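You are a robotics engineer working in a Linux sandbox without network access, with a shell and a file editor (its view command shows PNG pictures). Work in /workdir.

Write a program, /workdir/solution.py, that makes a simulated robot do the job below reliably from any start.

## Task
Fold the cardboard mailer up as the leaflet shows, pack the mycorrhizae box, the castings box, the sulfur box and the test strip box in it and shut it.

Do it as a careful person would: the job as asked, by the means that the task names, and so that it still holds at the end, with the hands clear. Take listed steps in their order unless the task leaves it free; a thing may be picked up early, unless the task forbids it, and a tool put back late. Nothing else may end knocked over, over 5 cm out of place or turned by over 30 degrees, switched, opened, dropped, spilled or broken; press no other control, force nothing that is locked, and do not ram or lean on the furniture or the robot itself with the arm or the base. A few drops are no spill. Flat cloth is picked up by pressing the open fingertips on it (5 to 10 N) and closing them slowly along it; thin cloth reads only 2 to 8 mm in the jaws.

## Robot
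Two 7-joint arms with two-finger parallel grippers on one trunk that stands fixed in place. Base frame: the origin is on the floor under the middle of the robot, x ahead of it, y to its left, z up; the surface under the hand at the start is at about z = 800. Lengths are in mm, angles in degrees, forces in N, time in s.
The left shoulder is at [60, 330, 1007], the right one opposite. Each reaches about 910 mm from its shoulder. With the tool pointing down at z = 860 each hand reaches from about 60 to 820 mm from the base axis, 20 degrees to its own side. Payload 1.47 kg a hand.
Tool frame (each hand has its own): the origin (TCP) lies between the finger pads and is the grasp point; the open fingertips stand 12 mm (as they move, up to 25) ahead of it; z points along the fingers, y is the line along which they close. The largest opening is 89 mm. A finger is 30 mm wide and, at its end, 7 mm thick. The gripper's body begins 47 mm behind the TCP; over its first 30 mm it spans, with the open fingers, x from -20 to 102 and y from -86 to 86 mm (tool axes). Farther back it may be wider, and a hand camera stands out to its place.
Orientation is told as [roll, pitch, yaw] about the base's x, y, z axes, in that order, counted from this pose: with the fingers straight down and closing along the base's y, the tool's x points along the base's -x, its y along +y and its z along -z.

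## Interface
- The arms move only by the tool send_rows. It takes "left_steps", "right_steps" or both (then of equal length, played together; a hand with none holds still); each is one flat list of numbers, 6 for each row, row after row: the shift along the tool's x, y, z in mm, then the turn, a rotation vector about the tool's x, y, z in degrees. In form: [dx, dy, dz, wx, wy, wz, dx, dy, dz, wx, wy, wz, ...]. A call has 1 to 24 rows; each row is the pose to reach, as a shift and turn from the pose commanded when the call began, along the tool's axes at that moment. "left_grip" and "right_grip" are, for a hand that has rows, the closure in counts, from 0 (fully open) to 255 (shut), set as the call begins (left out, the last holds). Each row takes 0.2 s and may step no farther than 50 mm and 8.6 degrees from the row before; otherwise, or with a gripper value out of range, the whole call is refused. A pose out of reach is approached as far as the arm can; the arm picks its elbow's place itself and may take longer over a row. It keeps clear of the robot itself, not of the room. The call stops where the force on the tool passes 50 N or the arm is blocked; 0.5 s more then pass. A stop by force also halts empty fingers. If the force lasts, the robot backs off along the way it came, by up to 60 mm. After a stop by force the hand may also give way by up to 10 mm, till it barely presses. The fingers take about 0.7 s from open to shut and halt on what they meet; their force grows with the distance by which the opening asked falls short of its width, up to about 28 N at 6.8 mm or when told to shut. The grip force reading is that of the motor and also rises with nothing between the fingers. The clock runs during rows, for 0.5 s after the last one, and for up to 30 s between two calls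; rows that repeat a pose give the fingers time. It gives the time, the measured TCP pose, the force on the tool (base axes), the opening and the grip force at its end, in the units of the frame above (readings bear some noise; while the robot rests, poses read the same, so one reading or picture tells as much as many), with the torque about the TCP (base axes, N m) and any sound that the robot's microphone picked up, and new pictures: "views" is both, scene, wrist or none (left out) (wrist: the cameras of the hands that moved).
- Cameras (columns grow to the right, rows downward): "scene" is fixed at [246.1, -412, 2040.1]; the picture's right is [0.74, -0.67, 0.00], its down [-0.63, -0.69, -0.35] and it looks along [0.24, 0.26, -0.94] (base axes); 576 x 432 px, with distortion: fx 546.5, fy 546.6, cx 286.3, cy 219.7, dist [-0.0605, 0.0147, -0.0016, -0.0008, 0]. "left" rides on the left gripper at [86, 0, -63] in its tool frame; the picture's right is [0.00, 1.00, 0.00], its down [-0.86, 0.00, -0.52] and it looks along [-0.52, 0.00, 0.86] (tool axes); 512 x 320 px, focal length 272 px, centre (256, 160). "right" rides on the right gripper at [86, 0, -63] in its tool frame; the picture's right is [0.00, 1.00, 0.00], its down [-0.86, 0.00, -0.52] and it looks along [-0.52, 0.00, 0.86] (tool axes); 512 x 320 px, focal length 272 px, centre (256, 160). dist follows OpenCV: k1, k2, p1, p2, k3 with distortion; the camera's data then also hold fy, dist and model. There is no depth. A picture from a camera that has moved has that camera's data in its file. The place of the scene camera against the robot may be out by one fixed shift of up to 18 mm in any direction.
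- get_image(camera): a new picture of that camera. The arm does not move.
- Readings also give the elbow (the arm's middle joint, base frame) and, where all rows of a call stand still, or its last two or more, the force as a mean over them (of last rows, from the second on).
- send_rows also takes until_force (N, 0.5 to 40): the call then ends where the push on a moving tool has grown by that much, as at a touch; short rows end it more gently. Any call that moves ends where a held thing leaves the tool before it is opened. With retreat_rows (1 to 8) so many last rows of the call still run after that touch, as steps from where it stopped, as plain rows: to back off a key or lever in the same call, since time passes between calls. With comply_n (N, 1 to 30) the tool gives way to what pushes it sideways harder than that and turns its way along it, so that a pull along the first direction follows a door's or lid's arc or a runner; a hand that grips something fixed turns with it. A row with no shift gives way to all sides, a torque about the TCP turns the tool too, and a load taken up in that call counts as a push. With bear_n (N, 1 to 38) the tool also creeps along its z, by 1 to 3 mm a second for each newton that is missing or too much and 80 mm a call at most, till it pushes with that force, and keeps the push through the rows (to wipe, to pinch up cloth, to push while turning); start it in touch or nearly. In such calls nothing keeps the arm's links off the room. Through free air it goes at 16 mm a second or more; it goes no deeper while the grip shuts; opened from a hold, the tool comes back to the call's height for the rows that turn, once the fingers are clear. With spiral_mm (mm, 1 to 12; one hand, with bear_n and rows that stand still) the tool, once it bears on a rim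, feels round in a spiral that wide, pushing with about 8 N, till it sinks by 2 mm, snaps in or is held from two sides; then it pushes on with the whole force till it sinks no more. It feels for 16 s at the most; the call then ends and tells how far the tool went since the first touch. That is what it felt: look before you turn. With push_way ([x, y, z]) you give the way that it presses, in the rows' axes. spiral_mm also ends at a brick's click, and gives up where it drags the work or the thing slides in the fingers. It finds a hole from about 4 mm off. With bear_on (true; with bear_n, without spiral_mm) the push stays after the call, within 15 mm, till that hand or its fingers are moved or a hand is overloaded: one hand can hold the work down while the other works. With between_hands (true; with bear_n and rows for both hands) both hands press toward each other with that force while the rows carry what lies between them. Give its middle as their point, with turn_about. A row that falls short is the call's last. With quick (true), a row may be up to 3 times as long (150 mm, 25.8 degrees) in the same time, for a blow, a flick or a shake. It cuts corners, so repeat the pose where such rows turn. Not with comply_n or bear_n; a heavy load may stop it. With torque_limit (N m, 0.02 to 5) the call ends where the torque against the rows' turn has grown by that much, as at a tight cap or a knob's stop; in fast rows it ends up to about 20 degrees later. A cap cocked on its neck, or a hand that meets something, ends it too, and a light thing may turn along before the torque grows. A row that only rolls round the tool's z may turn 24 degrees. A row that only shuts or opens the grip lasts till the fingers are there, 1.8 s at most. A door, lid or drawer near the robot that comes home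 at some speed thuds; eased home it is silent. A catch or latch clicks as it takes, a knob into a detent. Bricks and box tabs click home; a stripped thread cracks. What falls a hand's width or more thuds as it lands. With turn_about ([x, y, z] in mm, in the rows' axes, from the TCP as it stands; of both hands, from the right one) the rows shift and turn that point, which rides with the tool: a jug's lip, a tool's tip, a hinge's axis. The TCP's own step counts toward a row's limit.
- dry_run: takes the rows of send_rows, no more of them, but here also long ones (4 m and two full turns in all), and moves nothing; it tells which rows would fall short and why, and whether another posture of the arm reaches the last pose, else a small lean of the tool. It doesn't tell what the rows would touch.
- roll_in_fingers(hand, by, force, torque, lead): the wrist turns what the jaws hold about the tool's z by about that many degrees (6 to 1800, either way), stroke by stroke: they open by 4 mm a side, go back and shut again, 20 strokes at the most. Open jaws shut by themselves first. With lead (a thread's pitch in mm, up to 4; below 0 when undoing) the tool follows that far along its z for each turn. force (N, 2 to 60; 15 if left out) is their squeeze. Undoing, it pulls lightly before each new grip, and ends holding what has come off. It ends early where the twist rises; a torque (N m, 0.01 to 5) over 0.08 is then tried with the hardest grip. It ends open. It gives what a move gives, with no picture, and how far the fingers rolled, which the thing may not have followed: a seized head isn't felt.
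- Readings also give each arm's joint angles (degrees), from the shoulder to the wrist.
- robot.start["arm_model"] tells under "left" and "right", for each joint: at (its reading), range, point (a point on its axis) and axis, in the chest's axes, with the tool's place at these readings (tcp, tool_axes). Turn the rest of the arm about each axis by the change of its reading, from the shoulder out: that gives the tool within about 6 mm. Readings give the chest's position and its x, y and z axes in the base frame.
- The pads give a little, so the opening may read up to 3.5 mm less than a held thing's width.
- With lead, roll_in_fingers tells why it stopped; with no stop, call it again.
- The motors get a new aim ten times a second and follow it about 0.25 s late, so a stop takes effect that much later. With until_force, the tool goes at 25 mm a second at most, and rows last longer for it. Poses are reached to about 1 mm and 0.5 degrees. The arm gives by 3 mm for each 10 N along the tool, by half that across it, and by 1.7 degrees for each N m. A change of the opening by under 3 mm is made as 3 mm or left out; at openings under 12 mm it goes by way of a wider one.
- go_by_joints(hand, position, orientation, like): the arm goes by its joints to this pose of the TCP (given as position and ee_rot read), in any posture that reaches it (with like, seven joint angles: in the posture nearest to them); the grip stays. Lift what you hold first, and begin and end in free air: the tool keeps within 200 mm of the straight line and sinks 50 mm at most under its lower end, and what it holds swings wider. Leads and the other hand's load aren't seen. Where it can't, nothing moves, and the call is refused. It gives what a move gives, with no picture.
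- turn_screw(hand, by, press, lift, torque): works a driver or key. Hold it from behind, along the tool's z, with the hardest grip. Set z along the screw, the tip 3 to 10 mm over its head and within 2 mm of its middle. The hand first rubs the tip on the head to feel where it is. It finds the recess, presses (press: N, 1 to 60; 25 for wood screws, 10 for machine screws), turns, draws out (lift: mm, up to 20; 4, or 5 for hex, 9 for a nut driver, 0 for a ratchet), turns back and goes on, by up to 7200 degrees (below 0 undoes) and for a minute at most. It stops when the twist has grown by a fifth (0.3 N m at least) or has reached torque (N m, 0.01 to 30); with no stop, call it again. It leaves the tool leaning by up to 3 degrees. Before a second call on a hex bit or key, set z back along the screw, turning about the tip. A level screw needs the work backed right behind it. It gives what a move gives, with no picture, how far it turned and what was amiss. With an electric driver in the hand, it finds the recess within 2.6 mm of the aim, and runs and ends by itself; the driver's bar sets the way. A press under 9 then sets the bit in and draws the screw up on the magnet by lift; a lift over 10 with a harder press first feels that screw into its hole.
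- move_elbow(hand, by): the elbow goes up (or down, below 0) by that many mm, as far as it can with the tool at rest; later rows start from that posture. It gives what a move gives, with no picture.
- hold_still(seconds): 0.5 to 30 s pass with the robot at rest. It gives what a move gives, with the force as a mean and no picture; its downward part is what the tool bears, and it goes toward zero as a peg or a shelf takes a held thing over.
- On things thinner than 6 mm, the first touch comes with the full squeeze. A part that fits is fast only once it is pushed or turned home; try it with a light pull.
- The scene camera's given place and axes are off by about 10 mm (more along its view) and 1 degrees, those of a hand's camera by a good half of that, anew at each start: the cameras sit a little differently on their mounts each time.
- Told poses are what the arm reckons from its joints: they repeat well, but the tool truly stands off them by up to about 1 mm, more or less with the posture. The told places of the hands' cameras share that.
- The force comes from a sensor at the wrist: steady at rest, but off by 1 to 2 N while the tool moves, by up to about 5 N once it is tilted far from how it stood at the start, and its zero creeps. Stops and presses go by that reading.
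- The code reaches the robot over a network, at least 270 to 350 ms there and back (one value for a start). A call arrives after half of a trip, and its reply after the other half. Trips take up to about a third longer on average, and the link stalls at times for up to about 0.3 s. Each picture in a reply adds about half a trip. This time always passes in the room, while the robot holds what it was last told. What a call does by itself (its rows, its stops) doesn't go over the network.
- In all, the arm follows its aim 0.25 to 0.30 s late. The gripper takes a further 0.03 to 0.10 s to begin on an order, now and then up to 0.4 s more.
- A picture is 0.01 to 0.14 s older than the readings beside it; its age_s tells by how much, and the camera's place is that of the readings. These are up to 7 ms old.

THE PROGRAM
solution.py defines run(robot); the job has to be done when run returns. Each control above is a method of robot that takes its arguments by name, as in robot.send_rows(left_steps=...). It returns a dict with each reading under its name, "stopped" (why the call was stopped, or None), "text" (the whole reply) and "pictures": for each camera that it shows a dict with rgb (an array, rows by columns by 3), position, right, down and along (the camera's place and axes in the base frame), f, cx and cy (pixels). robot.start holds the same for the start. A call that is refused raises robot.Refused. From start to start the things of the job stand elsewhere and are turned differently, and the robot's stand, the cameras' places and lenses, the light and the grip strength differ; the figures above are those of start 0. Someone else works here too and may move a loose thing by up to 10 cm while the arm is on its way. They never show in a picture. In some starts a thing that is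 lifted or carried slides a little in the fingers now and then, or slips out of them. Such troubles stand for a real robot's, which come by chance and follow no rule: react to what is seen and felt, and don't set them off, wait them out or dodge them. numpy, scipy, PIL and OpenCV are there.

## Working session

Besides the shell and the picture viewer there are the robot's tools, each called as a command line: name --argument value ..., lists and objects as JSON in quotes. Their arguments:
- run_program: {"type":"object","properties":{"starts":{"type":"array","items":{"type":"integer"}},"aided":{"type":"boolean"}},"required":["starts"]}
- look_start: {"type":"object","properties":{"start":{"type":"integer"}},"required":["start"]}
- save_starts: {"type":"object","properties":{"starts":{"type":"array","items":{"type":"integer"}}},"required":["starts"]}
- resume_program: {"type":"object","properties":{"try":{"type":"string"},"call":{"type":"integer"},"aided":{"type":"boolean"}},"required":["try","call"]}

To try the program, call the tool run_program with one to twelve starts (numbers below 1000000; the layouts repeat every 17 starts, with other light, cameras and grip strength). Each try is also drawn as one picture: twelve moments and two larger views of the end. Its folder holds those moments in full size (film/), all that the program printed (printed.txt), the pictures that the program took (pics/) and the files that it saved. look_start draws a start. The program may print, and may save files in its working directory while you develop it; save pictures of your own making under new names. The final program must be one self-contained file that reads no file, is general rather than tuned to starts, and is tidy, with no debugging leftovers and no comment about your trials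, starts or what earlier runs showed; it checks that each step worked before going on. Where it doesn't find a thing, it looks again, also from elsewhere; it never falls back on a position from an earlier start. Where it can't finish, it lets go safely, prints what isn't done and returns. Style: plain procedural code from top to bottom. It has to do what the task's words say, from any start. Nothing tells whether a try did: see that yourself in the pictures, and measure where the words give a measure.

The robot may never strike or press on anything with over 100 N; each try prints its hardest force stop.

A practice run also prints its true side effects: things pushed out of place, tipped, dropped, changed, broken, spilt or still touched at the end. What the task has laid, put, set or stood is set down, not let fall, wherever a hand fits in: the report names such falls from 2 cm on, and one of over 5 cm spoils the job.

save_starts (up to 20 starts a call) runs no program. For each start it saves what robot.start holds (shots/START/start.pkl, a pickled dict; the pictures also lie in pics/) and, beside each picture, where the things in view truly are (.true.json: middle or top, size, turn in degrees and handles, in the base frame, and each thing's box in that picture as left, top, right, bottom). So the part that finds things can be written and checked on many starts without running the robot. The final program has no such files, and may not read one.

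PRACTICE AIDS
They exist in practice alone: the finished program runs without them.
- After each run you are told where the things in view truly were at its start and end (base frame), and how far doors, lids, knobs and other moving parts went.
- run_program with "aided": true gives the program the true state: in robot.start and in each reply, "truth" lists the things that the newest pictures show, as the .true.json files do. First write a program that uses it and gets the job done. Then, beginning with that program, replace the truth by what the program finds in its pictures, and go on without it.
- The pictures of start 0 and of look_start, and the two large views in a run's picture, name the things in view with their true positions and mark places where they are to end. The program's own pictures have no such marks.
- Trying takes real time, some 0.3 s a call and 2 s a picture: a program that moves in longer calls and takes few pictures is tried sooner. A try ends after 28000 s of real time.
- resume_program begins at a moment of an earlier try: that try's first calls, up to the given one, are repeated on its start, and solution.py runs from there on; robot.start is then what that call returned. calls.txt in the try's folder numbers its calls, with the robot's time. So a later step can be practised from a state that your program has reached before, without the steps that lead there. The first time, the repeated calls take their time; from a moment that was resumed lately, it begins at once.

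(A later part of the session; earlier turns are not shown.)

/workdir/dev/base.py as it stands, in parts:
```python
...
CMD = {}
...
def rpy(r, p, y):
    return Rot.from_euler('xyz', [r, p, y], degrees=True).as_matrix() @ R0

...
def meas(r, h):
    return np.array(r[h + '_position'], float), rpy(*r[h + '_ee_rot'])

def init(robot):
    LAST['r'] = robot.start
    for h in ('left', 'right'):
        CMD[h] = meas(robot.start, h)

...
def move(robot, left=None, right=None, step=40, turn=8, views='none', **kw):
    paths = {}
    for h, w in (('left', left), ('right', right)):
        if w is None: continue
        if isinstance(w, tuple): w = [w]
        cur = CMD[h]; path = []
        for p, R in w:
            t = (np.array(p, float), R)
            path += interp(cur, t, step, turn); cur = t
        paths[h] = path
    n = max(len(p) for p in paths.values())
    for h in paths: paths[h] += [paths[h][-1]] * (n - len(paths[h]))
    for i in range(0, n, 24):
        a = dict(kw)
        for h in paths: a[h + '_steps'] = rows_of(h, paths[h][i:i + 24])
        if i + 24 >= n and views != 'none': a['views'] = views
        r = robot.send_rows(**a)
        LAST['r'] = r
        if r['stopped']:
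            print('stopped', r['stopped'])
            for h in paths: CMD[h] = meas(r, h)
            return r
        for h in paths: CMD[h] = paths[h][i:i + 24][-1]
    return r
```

View /workdir/v/a.png

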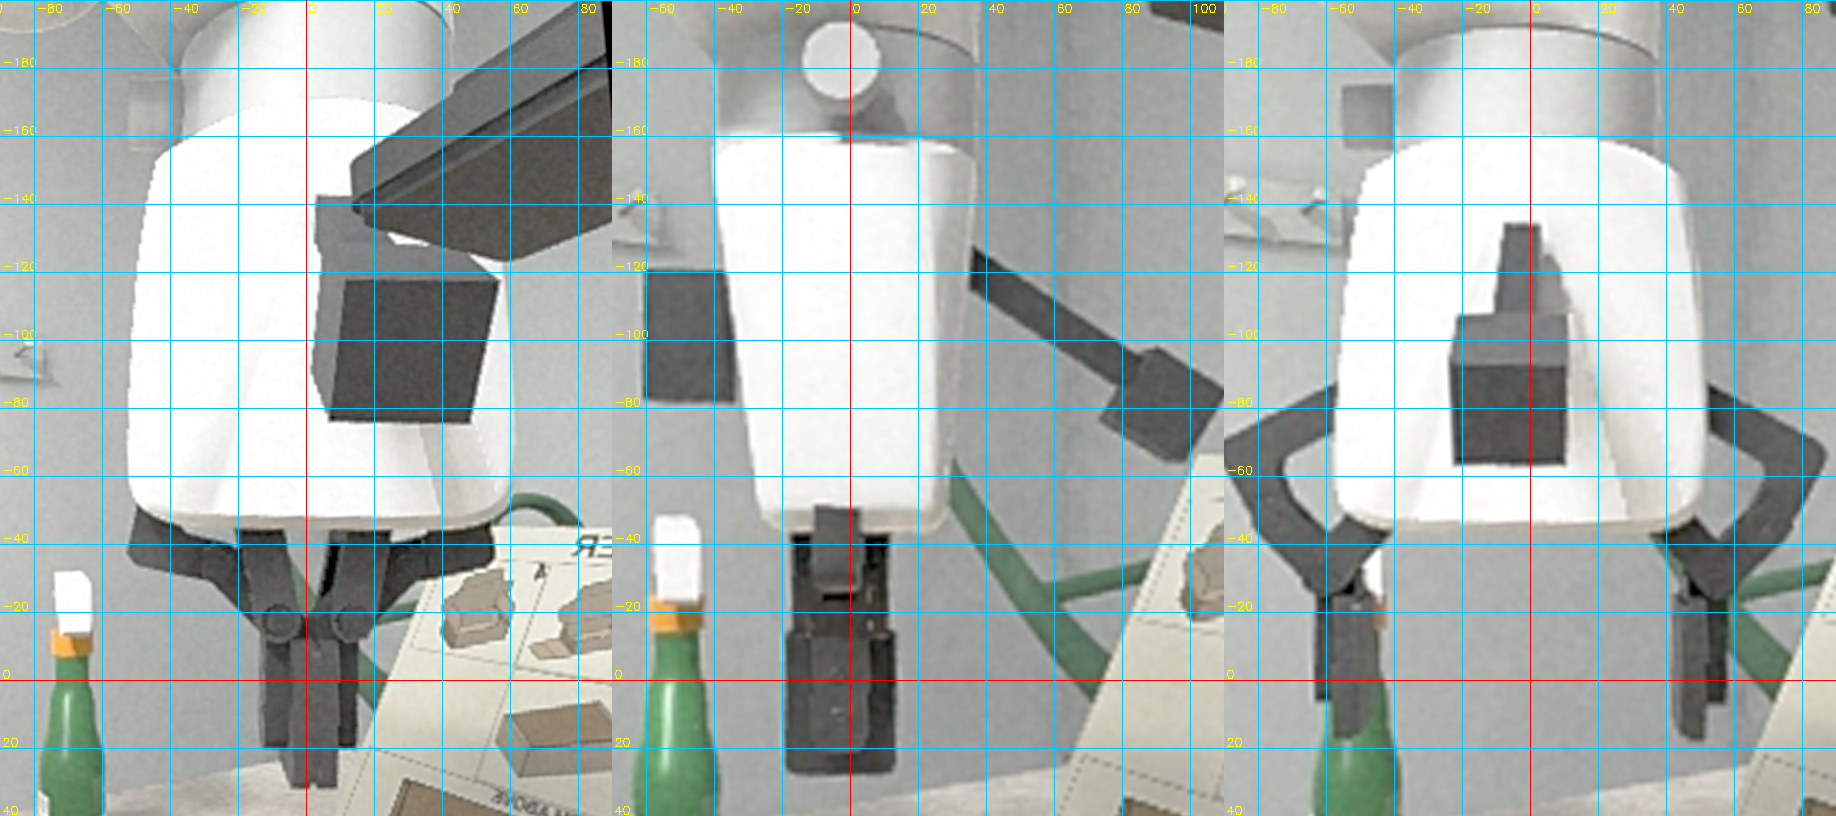

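```bash
cd /workdir; cat > dev/exp.py <<'E'

MF = {}
def set_frame(x, y, yaw):
    MF['p'] = np.array([x, y, 800.0]); MF['R'] = Rot.from_euler('z', yaw, degrees=True).as_matrix(); MF['yaw'] = yaw
def frame_truth(robot):
    for t in robot.start['truth']:
        if t['name'] == 'cardboard mailer': set_frame(t['centre'][0], t['centre'][1], t['yaw'] + 90)
def tip(u, v, z, yaw=0, tu=0, tv=0, off=(0, 0, 25)):
    """tu: the handle leans toward +u; tv: toward +v."""
    a = np.array([np.tan(np.radians(tu)), np.tan(np.radians(tv)), 1.0]); a /= np.linalg.norm(a)
    ax = np.cross([0, 0, 1.0], a); s = np.linalg.norm(ax)
    L = Rot.from_rotvec(ax / s * np.arctan2(s, a[2])).as_matrix() if s > 1e-9 else np.eye(3)
    R = MF['R'] @ L @ rpy(0, 0, yaw)
    return (MF['p'] + MF['R'] @ np.array([u, v, z], float) - R @ np.array(off, float), R)
def where(r, h, off=(0, 0, 25)):
    p, R = meas(r, h)
    return MF['R'].T @ (p + R @ np.array(off, float) - MF['p'])
SH = {'front wall': 'F', 'back wall': 'B', 'lid': 'LID', 'tuck flap': 'TUCK'}
def angles(r):
    out = []
    for t in r.get('truth', []):
        n = t['name'].replace('cardboard mailer ', '')
        if 'now' in t and abs(t['now']) > 0.5:
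            out.append('%s=%d' % (SH.get(n, ''.join(w[0] for w in n.split())), t['now']))
        if t['name'] == 'cardboard mailer':
            out.append('@%s %d tilt%d' % ([int(c) for c in t['centre']], t['yaw'] + 90, t['tilt']))
    return ' '.join(sorted(out))
def log(tag, r):
    s = '%-10s t=%.0f' % (tag, r['t'])
    for h in ('left', 'right'):
        s += ' | %s %s F%s w%.0f' % (h[0].upper(), np.round(where(r, h), 1).tolist(), np.round(MF['R'].T @ np.array(r[h + '_force']), 1).tolist(), r[h + '_width'])
    extra = [l for l in r['text'].split('\n') if l and not l.startswith(('t:', 'left_', 'right_', 'chest', 'left joints', 'right joints'))]
    print(s, '|', angles(r), extra if extra else '')
E
cat dev/base.py dev/exp.py > solution.py; cat >> solution.py <<'E'

def run(robot):
    init(robot); frame_truth(robot)
    r = move(robot, left=tip(10, 60, 60, 90, 0, 20), right=tip(-112, -45, 60, -90), left_grip=255, right_grip=255); log('above', r)
    r = move(robot, left=tip(10, 60, 12, 90, 0, 20), right=tip(-116, -45, 10, -90)); log('above', r)
    r = move(robot, left=tip(10, 60, -2, 90, 0, 20), until_force=5, step=2); log('hold', r)
    r = move(robot, left=[CMD['left']] * 4, bear_n=15, bear_on=True); log('bear', r)
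    r = move(robot, right=tip(-116, -45, -3, -90), until_force=2, step=1); log('table', r)
    z0 = where(r, 'right')[2]
    r = move(robot, right=tip(-116, -45, 0.6, -90)); log('up', r)
    r = move(robot, right=tip(-105, -45, 0.6, -90), until_force=3, step=0.7, views='both'); log('edge', r)
    u0 = where(r, 'right')[0]
    rad = 53
    for a in [3, 6, 10, 15, 25, 35, 45, 60]:
        r = move(robot, right=tip(u0 + 0.5 + rad * (1 - np.cos(np.radians(a))), -45, 0.6 + rad * np.sin(np.radians(a)), -90), step=3, views='wrist' if a in (10, 35, 60) else 'none'); log('a%d' % a, r)
    r = move(robot, right=tip(-130, -45, 50, -90), views='both'); log('off', r)
E
```

```text
(no output)
```

run_program --starts '[13]' --aided true

```text
start 13: the program ran to its end; ended at 30 s after 16 calls; force stops 0; side effects: kit box is still touched; picture: runs/004_start13/film.png
truly, at the start (base frame, mm): cardboard mailer middle [532.0, -6.0, 801.0], turned -90.0 degrees; mycorrhizae box middle [448.0, 248.0, 810.0], turned -4.0 degrees; cardboard mailer inside top [536.0, -6.0, 803.0], turned -90.0 degrees; castings box middle [564.0, 258.0, 810.0], turned -18.0 degrees; sulfur box middle [454.0, -289.0, 810.0], turned -6.0 degrees; test strip box middle [548.0, -291.0, 810.0], turned 0.0 degrees; cardboard mailer right front ear middle [454.0, -112.0, 801.0], turned to -0.0 degrees (shut 90.0, open 0.0); cardboard mailer front wall middle [454.0, -5.0, 801.0], turned to 0.0 degrees (shut 90.0, open 0.0); cardboard mailer right outer wall middle [531.0, -121.0, 801.0], turned to -0.0 degrees (shut 90.0, open 0.0); cardboard mailer right wall top middle [531.0, -151.0, 801.0], turned to -0.0 degrees (shut 90.0, open 0.0); cardboard mailer right inner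 wall middle [530.0, -180.0, 801.0], turned to -0.0 degrees (shut 90.0, open 0.0); cardboard mailer left front ear middle [456.0, 102.0, 801.0], turned to -0.0 degrees (shut 90.0, open 0.0); cardboard mailer right back ear middle [607.0, -114.0, 801.0], turned to 0.0 degrees (shut 90.0, open 0.0); cardboard mailer left inner wall middle [533.0, 168.0, 801.0], turned to -0.0 degrees (shut 90.0, open 0.0); cardboard mailer left wall top middle [533.0, 139.0, 801.0], turned to -0.0 degrees (shut 90.0, open 0.0); cardboard mailer left outer wall middle [533.0, 109.0, 801.0], turned to -0.0 degrees (shut 90.0, open 0.0)
truly, at the end (base frame, mm): cardboard mailer middle [532.0, -6.0, 801.0], turned -91.0 degrees; mycorrhizae box middle [448.0, 248.0, 810.0], turned -4.0 degrees; cardboard mailer inside top [536.0, -6.0, 803.0], turned -91.0 degrees; castings box middle [564.0, 258.0, 810.0], turned -18.0 degrees; sulfur box middle [454.0, -289.0, 810.0], turned -6.0 degrees; test strip box middle [548.0, -291.0, 810.0], turned 0.0 degrees; cardboard mailer left outer wall middle [533.0, 109.0, 801.0], turned to 0.0 degrees (shut 90.0, open 0.0); cardboard mailer left back ear middle [610.0, 100.0, 801.0], turned to 0.0 degrees (shut 90.0, open 0.0); cardboard mailer left wall top middle [534.0, 139.0, 802.0], turned to -0.0 degrees (shut 90.0, open 0.0); cardboard mailer back wall middle [610.0, -7.0, 801.0], turned to 0.0 degrees (shut 90.0, open 0.0); cardboard mailer left front ear middle [457.0, 102.0, 802.0], turned to 0.0 degrees (shut 90.0, open 0.0); cardboard mailer front wall middle [455.0, -5.0, 802.0], turned to 0.0 degrees (shut 90.0, open 0.0); cardboard mailer right front ear middle [455.0, -113.0, 802.0], turned to 0.0 degrees (shut 90.0, open 0.0); cardboard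 mailer left inner wall middle [534.0, 168.0, 802.0], turned to -0.0 degrees (shut 90.0, open 0.0); cardboard mailer left lid wing middle [688.0, 88.0, 802.0], turned to 0.0 degrees (shut 90.0, open 0.0); cardboard mailer lid middle [687.0, -8.0, 802.0], turned to -0.0 degrees (shut 90.0, open 0.0)
truly, parts that move: cardboard mailer right front ear turns from 90 (shut) to 0 (open) degrees: -0 at the start, -0 to -0 on the way, 0 at the end; cardboard mailer front wall turns from 90 (shut) to 0 (open) degrees: 0 at the start, 0 to 0 on the way, 0 at the end; cardboard mailer right outer wall turns from 90 (shut) to 0 (open) degrees: -0 at the start, -0 to -0 on the way, -0 at the end; cardboard mailer right wall top turns from 90 (shut) to 0 (open) degrees: -0 at the start, -0 to -0 on the way, -0 at the end; cardboard mailer right inner wall turns from 90 (shut) to 0 (open) degrees: -0 at the start, -0 to -0 on the way, -0 at the end; cardboard mailer left front ear turns from 90 (shut) to 0 (open) degrees: -0 at the start, -0 to -0 on the way, 0 at the end; cardboard mailer right back ear turns from 90 (shut) to 0 (open) degrees: 0 at the start, 0 to 0 on the way, 0 at the end; cardboard mailer left inner wall turns from 90 (shut) to 0 (open) degrees: -0 at the start, -0 to -0 on the way, -0 at the end
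ed pose now lies on the row's line, as far along as the tool got"]
bear       t=8 | L [11.4, 59.1, 7.5] F[-6.8, 5.1, 15.0] w0 | R [-116.6, -45.1, 10.2] F[0.1, -0.5, 0.2] w0 | @[532, -6, 801] 0 tilt0 
stopped stopped in row 13 (right hand): the force on the tool changed by as much as was asked; the commanded pose now lies on the row's line, as far along as the tool got
table      t=12 | L [11.6, 59.0, 7.5] F[-6.3, 4.8, 14.8] w0 | R [-116.8, -44.7, 0.1] F[-0.4, -0.2, -0.1] w0 | @[532, -6, 801] -1 tilt0 ["stopped in row 13 (right hand): the force on the tool changed by as much as was asked; the commanded pose now lies on the row's line, as far along as the tool got"]
up         t=13 | L [11.6, 59.0, 7.5] F[-6.3, 4.9, 14.8] w0 | R [-115.8, -45.5, 0.2] F[-0.2, -0.1, -0.1] w0 | @[532, -6, 801] -1 tilt0 
stopped stopped in row 8 (right hand): the force on the tool changed by as much as was asked; the commanded pose now lies on the row's line, as far along as the tool got
edge       t=15 | L [11.6, 58.9, 7.5] F[-6.1, 4.7, 14.6] w0 | R [-112.3, -45.1, 0.1] F[0.1, -0.2, -0.1] w0 | @[532, -6, 801] -1 tilt0 ["stopped in row 8 (right hand): the force on the tool changed by as much as was asked; the commanded pose now lies on the row's line, as far along as the tool got"]
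a3         t=17 | L [11.7, 58.9, 7.5] F[-5.9, 4.6, 14.5] w0 | R [-111.2, -45.0, 4.1] F[0.0, -0.3, 0.0] w0 | @[532, -6, 801] -1 tilt0 
a6         t=18 | L [11.7, 58.9, 7.5] F[-5.8, 4.6, 14.5] w0 | R [-111.2, -45.7, 6.0] F[-0.3, -0.3, 0.0] w0 | @[532, -6, 801] -1 tilt0 
a10        t=19 | L [11.7, 58.9, 7.5] F[-5.7, 4.5, 14.3] w0 | R [-110.4, -45.0, 10.4] F[-0.1, 0.1, -0.1] w0 | @[532, -6, 801] -1 tilt0 
a15        t=21 | L [11.8, 58.8, 7.5] F[-5.6, 4.5, 14.1] w0 | R [-109.3, -45.4, 15.4] F[-0.1, -0.1, 0.0] w0 | @[532, -6, 801] -1 tilt0 
a25        t=22 | L [11.8, 58.8, 7.5] F[-5.5, 4.3, 14.3] w0 | R [-106.6, -45.0, 24.0] F[-0.2, -0.2, -0.1] w0 | @[532, -6, 801] -1 tilt0 
a35        t=24 | L [11.8, 58.8, 7.5] F[-5.5, 4.4, 14.4] w0 | R [-101.9, -45.5, 31.8] F[-0.3, -0.3, 0.0] w0 | @[532, -6, 801] -1 tilt0 
a45        t=26 | L [11.9, 58.8, 7.5] F[-5.2, 4.1, 14.0] w0 | R [-96.1, -45.5, 38.3] F[-0.3, -0.1, 0.1] w0 | @[532, -6, 801] -1 tilt0 
a60        t=28 | L [11.9, 58.7, 7.5] F[-5.4, 4.2, 14.4] w0 | R [-84.8, -45.2, 46.6] F[-0.2, -0.1, -0.2] w0 | @[532, -6, 801] -1 tilt0 
off        t=29 | L [12.1, 58.5, 7.4] F[-5.1, 4.2, 13.6] w0 | R [-129.9, -46.0, 50.4] F[0.0, -0.3, -0.1] w0 | @[532, -6, 801] -1 tilt0
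```

```bash
cd /workdir; sed -i "s/print('stopped', r\['stopped'\])/pass/" dev/base.py; python3 - <<'E'
s=open('/workdir/dev/exp.py').read()
s=s.replace("print(s, '|', angles(r), extra if extra else '')","print(s, '|', angles(r), ' '.join(e.replace('the force on the tool changed by as much as was asked','touch').split('; the commanded')[0] for e in extra))")
s=s.replace("np.round(where(r, h), 1).tolist()","fmt(where(r, h))").replace("np.round(MF['R'].T @ np.array(r[h + '_force']), 1).tolist()","fmt(MF['R'].T @ np.array(r[h + '_force']))")
s+='''
def fmt(a):
    return '(' + ','.join('%.1f' % x for x in a) + ')'
'''
open('/workdir/dev/exp.py','w').write(s)
E
cat dev/base.py dev/exp.py > solution.py; cat >> solution.py <<'E'

def run(robot):
    init(robot); frame_truth(robot)
    r = move(robot, left=tip(10, 60, 60, 90, 0, 20), right=tip(-112, -45, 60, -90), left_grip=255, right_grip=255)
    r = move(robot, left=tip(10, 60, 12, 90, 0, 20), right=tip(-116, -45, 10, -90))
    r = move(robot, left=tip(10, 60, -2, 90, 0, 20), until_force=5, step=2)
    r = move(robot, left=[CMD['left']] * 4, bear_n=20, bear_on=True)
    r = move(robot, right=tip(-116, -45, -3, -90), until_force=2, step=1); log('table', r)
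    r = move(robot, right=tip(-105, -45, 0.3, -90), until_force=3, step=0.7); log('edge', r)
    u0 = where(r, 'right')[0]
    r = move(robot, right=tip(u0 + 1.5, -45, 0.3, -90)); log('pre', r)
    rad = 53
    for a in [3, 6, 10, 15, 25, 35, 45, 60]:
        r = move(robot, right=tip(u0 + 1.5 + rad * (1 - np.cos(np.radians(a))), -45, 0.3 + rad * np.sin(np.radians(a)), -90), step=3, views='wrist' if a in (10, 35, 60) else 'none'); log('a%d' % a, r)
    r = move(robot, right=tip(-130, -45, 50, -90), views='both'); log('off', r)
E
```

```text
(no output)
```

run_program --starts '[13]' --aided true

```text
start 13: the program ran to its end; ended at 28 s after 16 calls; force stops 0; side effects: kit box is still touched; picture: runs/005_start13/film.png
truly, at the start (base frame, mm): cardboard mailer middle [532.0, -6.0, 801.0], turned -90.0 degrees; mycorrhizae box middle [448.0, 248.0, 810.0], turned -4.0 degrees; cardboard mailer inside top [536.0, -6.0, 803.0], turned -90.0 degrees; castings box middle [564.0, 258.0, 810.0], turned -18.0 degrees; sulfur box middle [454.0, -289.0, 810.0], turned -6.0 degrees; test strip box middle [548.0, -291.0, 810.0], turned 0.0 degrees; cardboard mailer right front ear middle [454.0, -112.0, 801.0], turned to -0.0 degrees (shut 90.0, open 0.0); cardboard mailer front wall middle [454.0, -5.0, 801.0], turned to 0.0 degrees (shut 90.0, open 0.0); cardboard mailer right outer wall middle [531.0, -121.0, 801.0], turned to -0.0 degrees (shut 90.0, open 0.0); cardboard mailer right wall top middle [531.0, -151.0, 801.0], turned to -0.0 degrees (shut 90.0, open 0.0); cardboard mailer right inner wall middle [530.0, -180.0, 801.0], turned to -0.0 degrees (shut 90.0, open 0.0); cardboard mailer left front ear middle [456.0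, 102.0, 801.0], turned to -0.0 degrees (shut 90.0, open 0.0); cardboard mailer right back ear middle [607.0, -114.0, 801.0], turned to 0.0 degrees (shut 90.0, open 0.0); cardboard mailer left inner wall middle [533.0, 168.0, 801.0], turned to -0.0 degrees (shut 90.0, open 0.0); cardboard mailer left wall top middle [533.0, 139.0, 801.0], turned to -0.0 degrees (shut 90.0, open 0.0); cardboard mailer left outer wall middle [533.0, 109.0, 801.0], turned to -0.0 degrees (shut 90.0, open 0.0)
truly, at the end (base frame, mm): cardboard mailer middle [532.0, -6.0, 801.0], turned -91.0 degrees; mycorrhizae box middle [448.0, 248.0, 810.0], turned -4.0 degrees; cardboard mailer inside top [536.0, -6.0, 803.0], turned -91.0 degrees; castings box middle [564.0, 258.0, 810.0], turned -18.0 degrees; sulfur box middle [454.0, -289.0, 810.0], turned -6.0 degrees; test strip box middle [548.0, -291.0, 810.0], turned 0.0 degrees; cardboard mailer left outer wall middle [533.0, 109.0, 801.0], turned to 0.0 degrees (shut 90.0, open 0.0); cardboard mailer left back ear middle [610.0, 100.0, 801.0], turned to 0.0 degrees (shut 90.0, open 0.0); cardboard mailer left wall top middle [534.0, 139.0, 802.0], turned to -0.0 degrees (shut 90.0, open 0.0); cardboard mailer back wall middle [610.0, -7.0, 801.0], turned to 0.0 degrees (shut 90.0, open 0.0); cardboard mailer left front ear middle [457.0, 102.0, 802.0], turned to 0.0 degrees (shut 90.0, open 0.0); cardboard mailer front wall middle [455.0, -6.0, 802.0], turned to 0.0 degrees (shut 90.0, open 0.0); cardboard mailer right front ear middle [455.0, -113.0, 802.0], turned to -0.0 degrees (shut 90.0, open 0.0); cardboard mailer left inner wall middle [534.0, 168.0, 802.0], turned to -0.0 degrees (shut 90.0, open 0.0); cardboard mailer left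 lid wing middle [688.0, 88.0, 802.0], turned to 0.0 degrees (shut 90.0, open 0.0); cardboard mailer lid middle [687.0, -8.0, 802.0], turned to -0.0 degrees (shut 90.0, open 0.0)
truly, parts that move: cardboard mailer right front ear turns from 90 (shut) to 0 (open) degrees: -0 at the start, -0 to -0 on the way, -0 at the end; cardboard mailer front wall turns from 90 (shut) to 0 (open) degrees: 0 at the start, 0 to 0 on the way, 0 at the end; cardboard mailer right outer wall turns from 90 (shut) to 0 (open) degrees: -0 at the start, -0 to -0 on the way, -0 at the end; cardboard mailer right wall top turns from 90 (shut) to 0 (open) degrees: -0 at the start, -0 to -0 on the way, -0 at the end; cardboard mailer right inner wall turns from 90 (shut) to 0 (open) degrees: -0 at the start, -0 to -0 on the way, -0 at the end; cardboard mailer left front ear turns from 90 (shut) to 0 (open) degrees: -0 at the start, -0 to -0 on the way, 0 at the end; cardboard mailer right back ear turns from 90 (shut) to 0 (open) degrees: 0 at the start, 0 to 0 on the way, 0 at the end; cardboard mailer left inner wall turns from 90 (shut) to 0 (open) degrees: -0 at the start, -0 to -0 on the way, -0 at the end
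table      t=12 | L (11.4,58.4,7.3) F(-8.0,6.7,19.9) w0 | R (-117.2,-44.1,0.1) F(-0.3,-0.2,0.3) w0 | @[532, -6, 801] -1 tilt0 stopped in row 13 (right hand): touch
edge       t=13 | L (11.5,58.4,7.3) F(-7.7,6.6,19.9) w0 | R (-115.6,-44.7,0.1) F(-0.4,-0.1,-0.2) w0 | @[532, -6, 801] -1 tilt0 stopped in row 4 (right hand): touch
pre        t=14 | L (11.6,58.4,7.3) F(-7.8,6.6,19.9) w0 | R (-113.8,-45.1,0.4) F(-0.3,-0.2,-0.1) w0 | @[532, -6, 801] -1 tilt0 
a3         t=16 | L (11.6,58.3,7.3) F(-7.5,6.5,19.6) w0 | R (-114.3,-45.3,2.7) F(-0.3,-0.1,-0.2) w0 | @[532, -6, 801] -1 tilt0 
a6         t=17 | L (11.6,58.3,7.4) F(-6.2,6.0,17.8) w0 | R (-113.6,-45.0,5.8) F(-0.1,-0.4,-0.4) w0 | @[532, -6, 801] -1 tilt0 
a10        t=18 | L (11.6,58.3,7.4) F(-6.3,5.9,17.9) w0 | R (-112.5,-44.8,9.3) F(0.0,-0.2,0.1) w0 | @[532, -6, 801] -1 tilt0 
a15        t=19 | L (11.7,58.2,7.4) F(-6.2,5.9,17.8) w0 | R (-112.0,-44.7,14.1) F(-0.2,-0.1,-0.1) w0 | @[532, -6, 801] -1 tilt0 
a25        t=21 | L (11.7,58.2,7.4) F(-6.2,5.8,17.9) w0 | R (-109.1,-44.8,22.8) F(-0.1,-0.2,-0.3) w0 | @[532, -6, 801] -1 tilt0 
a35        t=23 | L (11.8,58.2,7.4) F(-6.0,5.7,17.8) w0 | R (-104.0,-45.1,30.9) F(0.1,-0.4,0.0) w0 | @[532, -6, 801] -1 tilt0 
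a45        t=24 | L (11.8,58.1,7.3) F(-7.2,6.1,19.5) w0 | R (-97.8,-44.9,37.3) F(0.1,0.0,-0.3) w0 | @[532, -6, 801] -1 tilt0 
a60        t=26 | L (12.0,58.1,7.2) F(-7.0,6.2,19.5) w0 | R (-87.8,-45.1,45.9) F(-0.4,0.0,-0.3) w0 | @[532, -6, 801] -1 tilt0 
off        t=28 | L (12.0,58.0,7.2) F(-6.9,6.1,19.6) w0 | R (-130.5,-45.0,49.2) F(-0.1,-0.3,0.0) w0 | @[532, -6, 801] -1 tilt0
```

```bash
cd /workdir; cat dev/base.py dev/exp.py > solution.py; cat >> solution.py <<'E'

def run(robot):
    init(robot); frame_truth(robot)
    r = move(robot, left=tip(10, 60, 60, 90, 0, 20), right=tip(-112, -45, 60, -90), left_grip=255, right_grip=255)
    r = move(robot, left=tip(10, 60, 12, 90, 0, 20), right=tip(-116, -45, 10, -90))
    r = move(robot, left=tip(10, 60, -2, 90, 0, 20), until_force=5, step=2)
    r = move(robot, left=[CMD['left']] * 4, bear_n=20, bear_on=True)
    r = move(robot, right=tip(-116, -45, 0.7, -90), step=3); log('table', r)
    u0 = -112.3
    r = move(robot, right=tip(u0 + 2, -45, 0.7, -90), step=2); log('pre', r)
    rad = 53
    for a in [3, 6, 10, 15, 25, 35, 45, 60]:
        r = move(robot, right=tip(u0 + 2 + rad * (1 - np.cos(np.radians(a))), -45, 0.7 + rad * np.sin(np.radians(a)), -90), step=3, views='wrist' if a in (10, 35, 60) else 'none'); log('a%d' % a, r)
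    r = move(robot, right=tip(-130, -45, 50, -90), views='both'); log('off', r)
E
```

```text
(no output)
```

run_program --starts '[13]' --aided true

```text
start 13: the program ran to its end; ended at 25 s after 15 calls; force stops 0; side effects: kit box is still touched; picture: runs/006_start13/film.png
truly, at the start (base frame, mm): cardboard mailer middle [532.0, -6.0, 801.0], turned -90.0 degrees; mycorrhizae box middle [448.0, 248.0, 810.0], turned -4.0 degrees; cardboard mailer inside top [536.0, -6.0, 803.0], turned -90.0 degrees; castings box middle [564.0, 258.0, 810.0], turned -18.0 degrees; sulfur box middle [454.0, -289.0, 810.0], turned -6.0 degrees; test strip box middle [548.0, -291.0, 810.0], turned 0.0 degrees; cardboard mailer right front ear middle [454.0, -112.0, 801.0], turned to -0.0 degrees (shut 90.0, open 0.0); cardboard mailer front wall middle [454.0, -5.0, 801.0], turned to 0.0 degrees (shut 90.0, open 0.0); cardboard mailer right outer wall middle [531.0, -121.0, 801.0], turned to -0.0 degrees (shut 90.0, open 0.0); cardboard mailer right wall top middle [531.0, -151.0, 801.0], turned to -0.0 degrees (shut 90.0, open 0.0); cardboard mailer right inner wall middle [530.0, -180.0, 801.0], turned to -0.0 degrees (shut 90.0, open 0.0); cardboard mailer left front ear middle [456.0, 102.0, 801.0], turned to -0.0 degrees (shut 90.0, open 0.0); cardboard mailer right back ear middle [607.0, -114.0, 801.0], turned to 0.0 degrees (shut 90.0, open 0.0); cardboard mailer left inner wall middle [533.0, 168.0, 801.0], turned to -0.0 degrees (shut 90.0, open 0.0); cardboard mailer left wall top middle [533.0, 139.0, 801.0], turned to -0.0 degrees (shut 90.0, open 0.0); cardboard mailer left outer wall middle [533.0, 109.0, 801.0], turned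 to -0.0 degrees (shut 90.0, open 0.0)
truly, at the end (base frame, mm): cardboard mailer middle [532.0, -6.0, 801.0], turned -91.0 degrees; mycorrhizae box middle [448.0, 248.0, 810.0], turned -4.0 degrees; cardboard mailer inside top [536.0, -6.0, 803.0], turned -91.0 degrees; castings box middle [564.0, 258.0, 810.0], turned -18.0 degrees; sulfur box middle [454.0, -289.0, 810.0], turned -6.0 degrees; test strip box middle [548.0, -291.0, 810.0], turned 0.0 degrees; cardboard mailer left outer wall middle [533.0, 109.0, 801.0], turned to 0.0 degrees (shut 90.0, open 0.0); cardboard mailer left back ear middle [610.0, 100.0, 801.0], turned to 0.0 degrees (shut 90.0, open 0.0); cardboard mailer left wall top middle [534.0, 139.0, 802.0], turned to -0.0 degrees (shut 90.0, open 0.0); cardboard mailer back wall middle [610.0, -7.0, 801.0], turned to 0.0 degrees (shut 90.0, open 0.0); cardboard mailer left front ear middle [457.0, 102.0, 802.0], turned to 0.0 degrees (shut 90.0, open 0.0); cardboard mailer front wall middle [454.0, -5.0, 802.0], turned to 0.0 degrees (shut 90.0, open 0.0); cardboard mailer right front ear middle [455.0, -113.0, 802.0], turned to -0.0 degrees (shut 90.0, open 0.0); cardboard mailer left inner wall middle [534.0, 168.0, 802.0], turned to -0.0 degrees (shut 90.0, open 0.0); cardboard mailer left lid wing middle [688.0, 88.0, 802.0], turned to 0.0 degrees (shut 90.0, open 0.0); cardboard mailer lid middle [687.0, -8.0, 802.0], turned to -0.0 degrees (shut 90.0, open 0.0)
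truly, parts that move: cardboard mailer right front ear turns from 90 (shut) to 0 (open) degrees: -0 at the start, -0 to -0 on the way, -0 at the end; cardboard mailer front wall turns from 90 (shut) to 0 (open) degrees: 0 at the start, 0 to 0 on the way, 0 at the end; cardboard mailer right outer wall turns from 90 (shut) to 0 (open) degrees: -0 at the start, -0 to -0 on the way, -0 at the end; cardboard mailer right wall top turns from 90 (shut) to 0 (open) degrees: -0 at the start, -0 to -0 on the way, -0 at the end; cardboard mailer right inner wall turns from 90 (shut) to 0 (open) degrees: -0 at the start, -0 to -0 on the way, -0 at the end; cardboard mailer left front ear turns from 90 (shut) to 0 (open) degrees: -0 at the start, -0 to -0 on the way, 0 at the end; cardboard mailer right back ear turns from 90 (shut) to 0 (open) degrees: 0 at the start, 0 to 0 on the way, 0 at the end; cardboard mailer left inner wall turns from 90 (shut) to 0 (open) degrees: -0 at the start, -0 to -0 on the way, -0 at the end
table      t=10 | L (11.8,58.8,7.4) F(-7.9,7.0,18.7) w0 | R (-116.3,-44.8,1.0) F(0.0,-0.4,0.1) w0 | @[532, -6, 801] -1 tilt0 
pre        t=12 | L (11.9,58.7,7.4) F(-6.5,6.2,18.2) w0 | R (-110.7,-44.9,1.6) F(-1.1,0.1,1.8) w0 | @[532, -6, 801] -1 tilt0 
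a3         t=12 | L (11.9,58.7,7.4) F(-6.3,6.0,18.0) w0 | R (-111.0,-45.1,3.8) F(-0.1,-0.3,-0.1) w0 | @[532, -6, 801] -1 tilt0 
a6         t=14 | L (11.9,58.7,7.4) F(-6.3,6.0,17.9) w0 | R (-110.6,-45.5,6.3) F(-0.1,-0.2,-0.3) w0 | @[532, -6, 801] -1 tilt0 
a10        t=15 | L (12.0,58.7,7.4) F(-6.3,5.9,17.8) w0 | R (-109.5,-45.3,10.1) F(0.0,-0.3,-0.1) w0 | @[532, -6, 801] -1 tilt0 
a15        t=16 | L (12.0,58.6,7.4) F(-6.1,5.8,17.9) w0 | R (-109.0,-45.2,15.1) F(-0.3,0.0,0.0) w0 | @[532, -6, 801] -1 tilt0 
a25        t=18 | L (12.1,58.6,7.4) F(-6.0,5.7,17.8) w0 | R (-105.6,-44.6,23.9) F(-0.1,-0.4,0.1) w0 | @[532, -6, 801] -1 tilt0 
a35        t=20 | L (12.1,58.5,7.4) F(-5.9,5.8,17.6) w0 | R (-101.2,-44.9,31.6) F(-0.2,-0.2,-0.3) w0 | @[532, -6, 801] -1 tilt0 
a45        t=22 | L (12.3,58.3,7.3) F(-7.2,6.2,19.8) w0 | R (-95.2,-45.2,38.2) F(-0.4,-0.1,0.0) w0 | @[532, -6, 801] -1 tilt0 
a60        t=23 | L (12.3,58.2,7.3) F(-6.9,6.1,19.4) w0 | R (-84.0,-45.7,46.8) F(-0.3,-0.3,0.1) w0 | @[532, -6, 801] -1 tilt0 
off        t=25 | L (12.4,58.2,7.3) F(-7.0,6.2,19.6) w0 | R (-130.6,-45.5,50.1) F(0.0,0.1,-0.2) w0 | @[532, -6, 801] -1 tilt0
```

```bash
cd /workdir; cat dev/base.py dev/exp.py > solution.py; cat >> solution.py <<'E'

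def run(robot):
    init(robot); frame_truth(robot)
    r = move(robot, left=tip(-100, 300, 250, 0), right=tip(-100, -45, 100, -90), left_grip=255, right_grip=255)
    def probe(tag, u, v, tu, tv, zs, off=(0, 0, 25), **kw):
        move(robot, right=tip(u, v, zs + 8, -90, tu, tv, off), **kw)
        r = move(robot, right=tip(u, v, -6, -90, tu, tv, off), until_force=3, step=1.5)
        a = where(r, 'right', off)[2]
        r = move(robot, right=[CMD['right']] * 8, bear_n=5)
        print(tag, tu, tv, 'touch %.2f' % a, 'bear %.2f' % where(r, 'right', off)[2], fmt(r['right_force']), r['right_ee_rot'], r['right_width'])
        CMD['right'] = meas(r, 'right')
        move(robot, right=tip(u, v, zs + 15, -90, tu, tv, off))
    probe('card', -30, -45, 0, 0, 3)
    probe('table', -135, -45, 0, 0, 0)
    for t in (10, 20, 30, 45): probe('table', -135, -45, -t, 0, 5)
    for t in (10, 20, 30, 45): probe('table', -135, -45, 0, -t, 8)
    for g in (0, 50, 100, 150, 200, 230):
        move(robot, right=tip(-170, -45, 30, -90), right_grip=g)
        move(robot, right=tip(-170, -45, 30, -90))
        probe('open%d' % g, -170, -45, 0, 0, 0)
E
```

```text
(no output)
```

run_program --starts '[13]' --aided true

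```text
start 13: the program ran to its end; ended at 140 s after 77 calls; force stops 0; side effects: none; picture: runs/007_start13/film.png
truly, at the start (base frame, mm): cardboard mailer middle [532.0, -6.0, 801.0], turned -90.0 degrees; mycorrhizae box middle [448.0, 248.0, 810.0], turned -4.0 degrees; cardboard mailer inside top [536.0, -6.0, 803.0], turned -90.0 degrees; castings box middle [564.0, 258.0, 810.0], turned -18.0 degrees; sulfur box middle [454.0, -289.0, 810.0], turned -6.0 degrees; test strip box middle [548.0, -291.0, 810.0], turned 0.0 degrees; cardboard mailer right front ear middle [454.0, -112.0, 801.0], turned to -0.0 degrees (shut 90.0, open 0.0); cardboard mailer front wall middle [454.0, -5.0, 801.0], turned to 0.0 degrees (shut 90.0, open 0.0); cardboard mailer right outer wall middle [531.0, -121.0, 801.0], turned to -0.0 degrees (shut 90.0, open 0.0); cardboard mailer right wall top middle [531.0, -151.0, 801.0], turned to -0.0 degrees (shut 90.0, open 0.0); cardboard mailer right inner wall middle [530.0, -180.0, 801.0], turned to -0.0 degrees (shut 90.0, open 0.0); cardboard mailer left front ear middle [456.0, 102.0, 801.0], turned to -0.0 degrees (shut 90.0, open 0.0); cardboard mailer right back ear middle [607.0, -114.0, 801.0], turned to 0.0 degrees (shut 90.0, open 0.0); cardboard mailer left inner wall middle [533.0, 168.0, 801.0], turned to -0.0 degrees (shut 90.0, open 0.0); cardboard mailer left wall top middle [533.0, 139.0, 801.0], turned to -0.0 degrees (shut 90.0, open 0.0); cardboard mailer left outer wall middle [533.0, 109.0, 801.0], turned to -0.0 degrees (shut 90.0, open 0.0)
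truly, at the end (base frame, mm): cardboard mailer middle [532.0, -6.0, 801.0], turned -90.0 degrees; mycorrhizae box middle [448.0, 248.0, 810.0], turned -4.0 degrees; cardboard mailer inside top [536.0, -6.0, 803.0], turned -90.0 degrees; castings box middle [564.0, 258.0, 810.0], turned -18.0 degrees; sulfur box middle [454.0, -289.0, 810.0], turned -6.0 degrees; test strip box middle [548.0, -291.0, 810.0], turned 0.0 degrees; cardboard mailer front wall middle [454.0, -5.0, 802.0], turned to 0.0 degrees (shut 90.0, open 0.0); cardboard mailer right front ear middle [454.0, -112.0, 802.0], turned to 0.0 degrees (shut 90.0, open 0.0); cardboard mailer left front ear middle [456.0, 102.0, 802.0], turned to 0.0 degrees (shut 90.0, open 0.0); cardboard mailer right outer wall middle [531.0, -121.0, 802.0], turned to 0.0 degrees (shut 90.0, open 0.0); cardboard mailer right wall top middle [531.0, -151.0, 802.0], turned to -0.0 degrees (shut 90.0, open 0.0); cardboard mailer right inner wall middle [530.0, -180.0, 802.0], turned to -0.0 degrees (shut 90.0, open 0.0); cardboard mailer left outer wall middle [533.0, 109.0, 801.0], turned to -0.0 degrees (shut 90.0, open 0.0); cardboard mailer back wall middle [610.0, -6.0, 801.0], turned to -0.0 degrees (shut 90.0, open 0.0); cardboard mailer right back ear middle [607.0, -114.0, 802.0], turned to 0.0 degrees (shut 90.0, open 0.0); cardboard mailer left wall top middle [533.0, 139.0, 801.0], turned to -0.0 degrees (shut 90.0, open 0.0)
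truly, parts that move: cardboard mailer right front ear turns from 90 (shut) to 0 (open) degrees: -0 at the start, -0 to -0 on the way, 0 at the end; cardboard mailer front wall turns from 90 (shut) to 0 (open) degrees: 0 at the start, 0 to 0 on the way, 0 at the end; cardboard mailer right outer wall turns from 90 (shut) to 0 (open) degrees: -0 at the start, -0 to -0 on the way, 0 at the end; cardboard mailer right wall top turns from 90 (shut) to 0 (open) degrees: -0 at the start, -0 to -0 on the way, -0 at the end; cardboard mailer right inner wall turns from 90 (shut) to 0 (open) degrees: -0 at the start, -0 to -0 on the way, -0 at the end; cardboard mailer left front ear turns from 90 (shut) to 0 (open) degrees: -0 at the start, -0 to -0 on the way, 0 at the end; cardboard mailer right back ear turns from 90 (shut) to 0 (open) degrees: 0 at the start, 0 to 0 on the way, 0 at the end; cardboard mailer left inner wall turns from 90 (shut) to 0 (open) degrees: -0 at the start, -0 to -0 on the way, -0 at the end
card 0 0 touch 3.00 bear 2.90 (-2.5,-1.8,6.2) [-0.1, 0.0, -89.8] 0.0
table 0 0 touch -0.10 bear -0.10 (-1.5,-1.5,4.5) [0.0, 0.0, -90.2] 0.0
table -10 0 touch 0.57 bear 0.57 (-1.3,-1.5,4.9) [9.9, 0.0, -89.8] 0.0
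table -20 0 touch 1.32 bear 1.42 (-2.5,-0.3,4.8) [20.1, 0.0, -90.1] 0.0
table -30 0 touch 2.25 bear 2.25 (-1.8,0.9,2.5) [30.0, 0.0, -90.2] 0.0
table -45 0 touch 3.75 bear 3.75 (-3.0,-0.1,5.7) [45.1, -0.1, -90.0] 0.0
table 0 -10 touch 2.37 bear 2.37 (-1.8,-1.4,4.4) [0.0, 9.9, -89.8] 0.0
table 0 -20 touch 5.14 bear 5.04 (-0.4,-2.1,4.7) [0.1, 20.2, -90.1] 0.0
table 0 -30 touch 7.43 bear 7.33 (-0.1,-2.1,4.4) [-0.1, 29.9, -90.0] 0.0
table 0 -45 touch 10.82 bear 10.82 (1.4,-2.2,2.5) [0.0, 45.0, -90.0] 0.0
open0 0 0 touch -7.70 bear -13.50 (0.6,-1.9,5.2) [0.7, 0.1, -90.4] 89.2
open50 0 0 touch -5.60 bear -6.70 (0.5,-2.1,4.7) [-0.1, 0.1, -90.0] 72.4
open100 0 0 touch -1.80 bear -2.40 (0.0,-1.7,5.1) [-0.2, 0.0, -89.7] 54.4
open150 0 0 touch 0.20 bear -0.10 (-0.4,-2.3,5.5) [-0.2, 0.0, -90.2] 37.2
open200 0 0 touch 0.90 bear 0.90 (0.4,-1.2,3.7) [0.0, 0.0, -89.8] 19.2
open230 0 0 touch 0.50 bear 0.40 (-1.6,-1.4,4.7) [-0.2, 0.0, -89.8] 7.7
```

```bash
cd /workdir; cat dev/base.py dev/exp.py > solution.py; cat >> solution.py <<'E'

def run(robot):
    init(robot); frame_truth(robot)
    r = move(robot, left=tip(10, 60, 60, 90, 0, 20), right=tip(-125, -45, 60, 0), left_grip=255, right_grip=255)
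    r = move(robot, left=tip(10, 60, 12, 90, 0, 20), right=tip(-125, -45, 10, 0))
    r = move(robot, left=tip(10, 60, -2, 90, 0, 20), until_force=5, step=2)
    r = move(robot, left=[CMD['left']] * 4, bear_n=20, bear_on=True)
    r = move(robot, right=tip(-124, -45, 0.7, 0), step=3); log('table', r)
    u0 = -120.3
    r = move(robot, right=tip(u0 + 1.5, -45, 0.7, 0), step=2); log('pre', r)
    rad = 53
    for a in [3, 6, 10, 15, 25, 35, 45, 60]:
        r = move(robot, right=tip(u0 + 1.5 + rad * (1 - np.cos(np.radians(a))), -45, 0.7 + rad * np.sin(np.radians(a)), 0), step=3, views='wrist' if a in (10, 35, 60) else 'none'); log('a%d' % a, r)
    r = move(robot, right=tip(-130, -45, 50, 0), views='both'); log('off', r)
E
```

```text
(no output)
```

run_program --starts '[13]' --aided true

```text
start 13: the program ran to its end; ended at 25 s after 15 calls; force stops 0; side effects: kit box is still touched; picture: runs/008_start13/film.png
truly, at the start (base frame, mm): cardboard mailer middle [532.0, -6.0, 801.0], turned -90.0 degrees; mycorrhizae box middle [448.0, 248.0, 810.0], turned -4.0 degrees; cardboard mailer inside top [536.0, -6.0, 803.0], turned -90.0 degrees; castings box middle [564.0, 258.0, 810.0], turned -18.0 degrees; sulfur box middle [454.0, -289.0, 810.0], turned -6.0 degrees; test strip box middle [548.0, -291.0, 810.0], turned 0.0 degrees; cardboard mailer right front ear middle [454.0, -112.0, 801.0], turned to -0.0 degrees (shut 90.0, open 0.0); cardboard mailer front wall middle [454.0, -5.0, 801.0], turned to 0.0 degrees (shut 90.0, open 0.0); cardboard mailer right outer wall middle [531.0, -121.0, 801.0], turned to -0.0 degrees (shut 90.0, open 0.0); cardboard mailer right wall top middle [531.0, -151.0, 801.0], turned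 to -0.0 degrees (shut 90.0, open 0.0); cardboard mailer right inner wall middle [530.0, -180.0, 801.0], turned to -0.0 degrees (shut 90.0, open 0.0); cardboard mailer left front ear middle [456.0, 102.0, 801.0], turned to -0.0 degrees (shut 90.0, open 0.0); cardboard mailer right back ear middle [607.0, -114.0, 801.0], turned to 0.0 degrees (shut 90.0, open 0.0); cardboard mailer left inner wall middle [533.0, 168.0, 801.0], turned to -0.0 degrees (shut 90.0, open 0.0); cardboard mailer left wall top middle [533.0, 139.0, 801.0], turned to -0.0 degrees (shut 90.0, open 0.0); cardboard mailer left outer wall middle [533.0, 109.0, 801.0], turned to -0.0 degrees (shut 90.0, open 0.0)
truly, at the end (base frame, mm): cardboard mailer middle [533.0, -6.0, 801.0], turned -90.0 degrees; mycorrhizae box middle [448.0, 248.0, 810.0], turned -4.0 degrees; cardboard mailer inside top [537.0, -6.0, 803.0], turned -90.0 degrees; castings box middle [564.0, 258.0, 810.0], turned -18.0 degrees; sulfur box middle [454.0, -289.0, 810.0], turned -6.0 degrees; test strip box middle [548.0, -291.0, 810.0], turned 0.0 degrees; cardboard mailer left outer wall middle [533.0, 109.0, 802.0], turned to 0.0 degrees (shut 90.0, open 0.0); cardboard mailer left back ear middle [610.0, 100.0, 802.0], turned to 0.0 degrees (shut 90.0, open 0.0); cardboard mailer left wall top middle [533.0, 138.0, 802.0], turned to -0.0 degrees (shut 90.0, open 0.0); cardboard mailer back wall middle [611.0, -7.0, 801.0], turned to 0.0 degrees (shut 90.0, open 0.0); cardboard mailer left front ear middle [457.0, 101.0, 802.0], turned to 0.0 degrees (shut 90.0, open 0.0); cardboard mailer front wall middle [455.0, -6.0, 802.0], turned to 1.1 degrees (shut 90.0, open 0.0); cardboard mailer right front ear middle [455.0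, -113.0, 802.0], turned to -0.0 degrees (shut 90.0, open 0.0); cardboard mailer left inner wall middle [534.0, 167.0, 802.0], turned to -0.0 degrees (shut 90.0, open 0.0); cardboard mailer left lid wing middle [688.0, 89.0, 802.0], turned to 0.0 degrees (shut 90.0, open 0.0); cardboard mailer lid middle [687.0, -7.0, 802.0], turned to -0.0 degrees (shut 90.0, open 0.0)
truly, parts that move: cardboard mailer right front ear turns from 90 (shut) to 0 (open) degrees: -0 at the start, -0 to -0 on the way, -0 at the end; cardboard mailer front wall turns from 90 (shut) to 0 (open) degrees: 0 at the start, 0 to 1.1 on the way, 1.1 at the end; cardboard mailer right outer wall turns from 90 (shut) to 0 (open) degrees: -0 at the start, -0 to -0 on the way, 0 at the end; cardboard mailer right wall top turns from 90 (shut) to 0 (open) degrees: -0 at the start, -0 to -0 on the way, -0 at the end; cardboard mailer right inner wall turns from 90 (shut) to 0 (open) degrees: -0 at the start, -0 to -0 on the way, -0 at the end; cardboard mailer left front ear turns from 90 (shut) to 0 (open) degrees: -0 at the start, -0 to -0 on the way, 0 at the end; cardboard mailer right back ear turns from 90 (shut) to 0 (open) degrees: 0 at the start, 0 to 0 on the way, 0 at the end; cardboard mailer left inner wall turns from 90 (shut) to 0 (open) degrees: -0 at the start, -0 to -0 on the way, -0 at the end
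table      t=10 | L (11.6,58.7,7.3) F(-7.4,6.2,18.9) w0 | R (-124.4,-45.2,1.2) F(0.0,-0.2,0.2) w0 | @[532, -6, 801] -1 tilt0 
pre        t=11 | L (11.6,58.7,7.3) F(-7.4,6.3,19.1) w0 | R (-119.8,-44.9,0.9) F(-1.6,-0.5,0.2) w0 | @[532, -6, 801] 0 tilt0 
a3         t=12 | L (11.8,58.5,7.4) F(-6.6,5.8,18.6) w0 | R (-119.2,-45.0,3.2) F(-2.2,-0.3,-0.1) w0 | @[532, -6, 801] 0 tilt0 F=1 
a6         t=13 | L (11.9,58.5,7.4) F(-6.6,5.7,18.6) w0 | R (-119.3,-45.2,6.4) F(-0.2,-0.4,-0.1) w0 | @[532, -6, 801] 0 tilt0 F=1 
a10        t=15 | L (11.9,58.4,7.4) F(-6.5,5.8,18.5) w0 | R (-118.7,-44.9,10.4) F(0.1,0.0,0.0) w0 | @[532, -6, 801] 0 tilt0 F=1 
a15        t=16 | L (12.0,58.4,7.4) F(-6.4,5.7,18.5) w0 | R (-117.0,-44.9,15.2) F(-0.3,-0.2,0.0) w0 | @[532, -6, 801] 0 tilt0 F=1 
a25        t=18 | L (12.0,58.4,7.4) F(-6.3,5.6,18.3) w0 | R (-114.3,-44.9,23.3) F(0.0,-0.1,0.1) w0 | @[533, -6, 801] 0 tilt0 F=1 
a35        t=20 | L (12.0,58.3,7.4) F(-6.1,5.4,18.2) w0 | R (-109.6,-44.8,32.1) F(-0.2,0.1,0.1) w0 | @[533, -6, 801] 0 tilt0 F=1 
a45        t=21 | L (12.3,58.4,7.6) F(-6.0,5.3,18.2) w0 | R (-103.3,-44.9,38.1) F(-0.3,-0.2,0.0) w0 | @[533, -6, 801] 0 tilt0 F=1 
a60        t=23 | L (12.3,58.4,7.6) F(-6.0,5.4,18.2) w0 | R (-92.6,-44.4,47.2) F(-0.1,0.0,0.1) w0 | @[533, -6, 801] 0 tilt0 F=1 
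off        t=24 | L (12.4,58.3,7.5) F(-7.3,6.5,19.8) w0 | R (-130.3,-45.0,50.4) F(-0.1,-0.3,0.0) w0 | @[533, -6, 801] 0 tilt0 F=1
```

```bash
cd /workdir; cat dev/base.py dev/exp.py > solution.py; cat >> solution.py <<'E'

def run(robot):
    init(robot); frame_truth(robot)
    r = move(robot, left=tip(10, 60, 60, 90, 0, 20), right=tip(-125, -45, 60, 0), left_grip=255, right_grip=255)
    r = move(robot, left=tip(10, 60, 12, 90, 0, 20), right=tip(-125, -45, 10, 0))
    r = move(robot, left=tip(10, 60, -2, 90, 0, 20), until_force=5, step=2)
    r = move(robot, left=[CMD['left']] * 4, bear_n=25, bear_on=True)
    r = move(robot, right=tip(-124, -45, 0.5, 0), step=3); log('table', r)
    u0 = -120.3
    r = move(robot, right=tip(u0 + 3.5, -45, 0.5, 0), step=2); log('pre', r)
    rad = 53
    for a in [2, 4, 6, 10, 15, 25, 35, 45, 60]:
        r = move(robot, right=tip(u0 + 3.5 + rad * (1 - np.cos(np.radians(a))), -45, 0.5 + rad * np.sin(np.radians(a)), 0), step=3, views='wrist' if a in (10, 35, 60) else 'none'); log('a%d' % a, r)
    r = move(robot, right=tip(-130, -45, 50, 0), views='both'); log('off', r)
E
```

```text
(no output)
```

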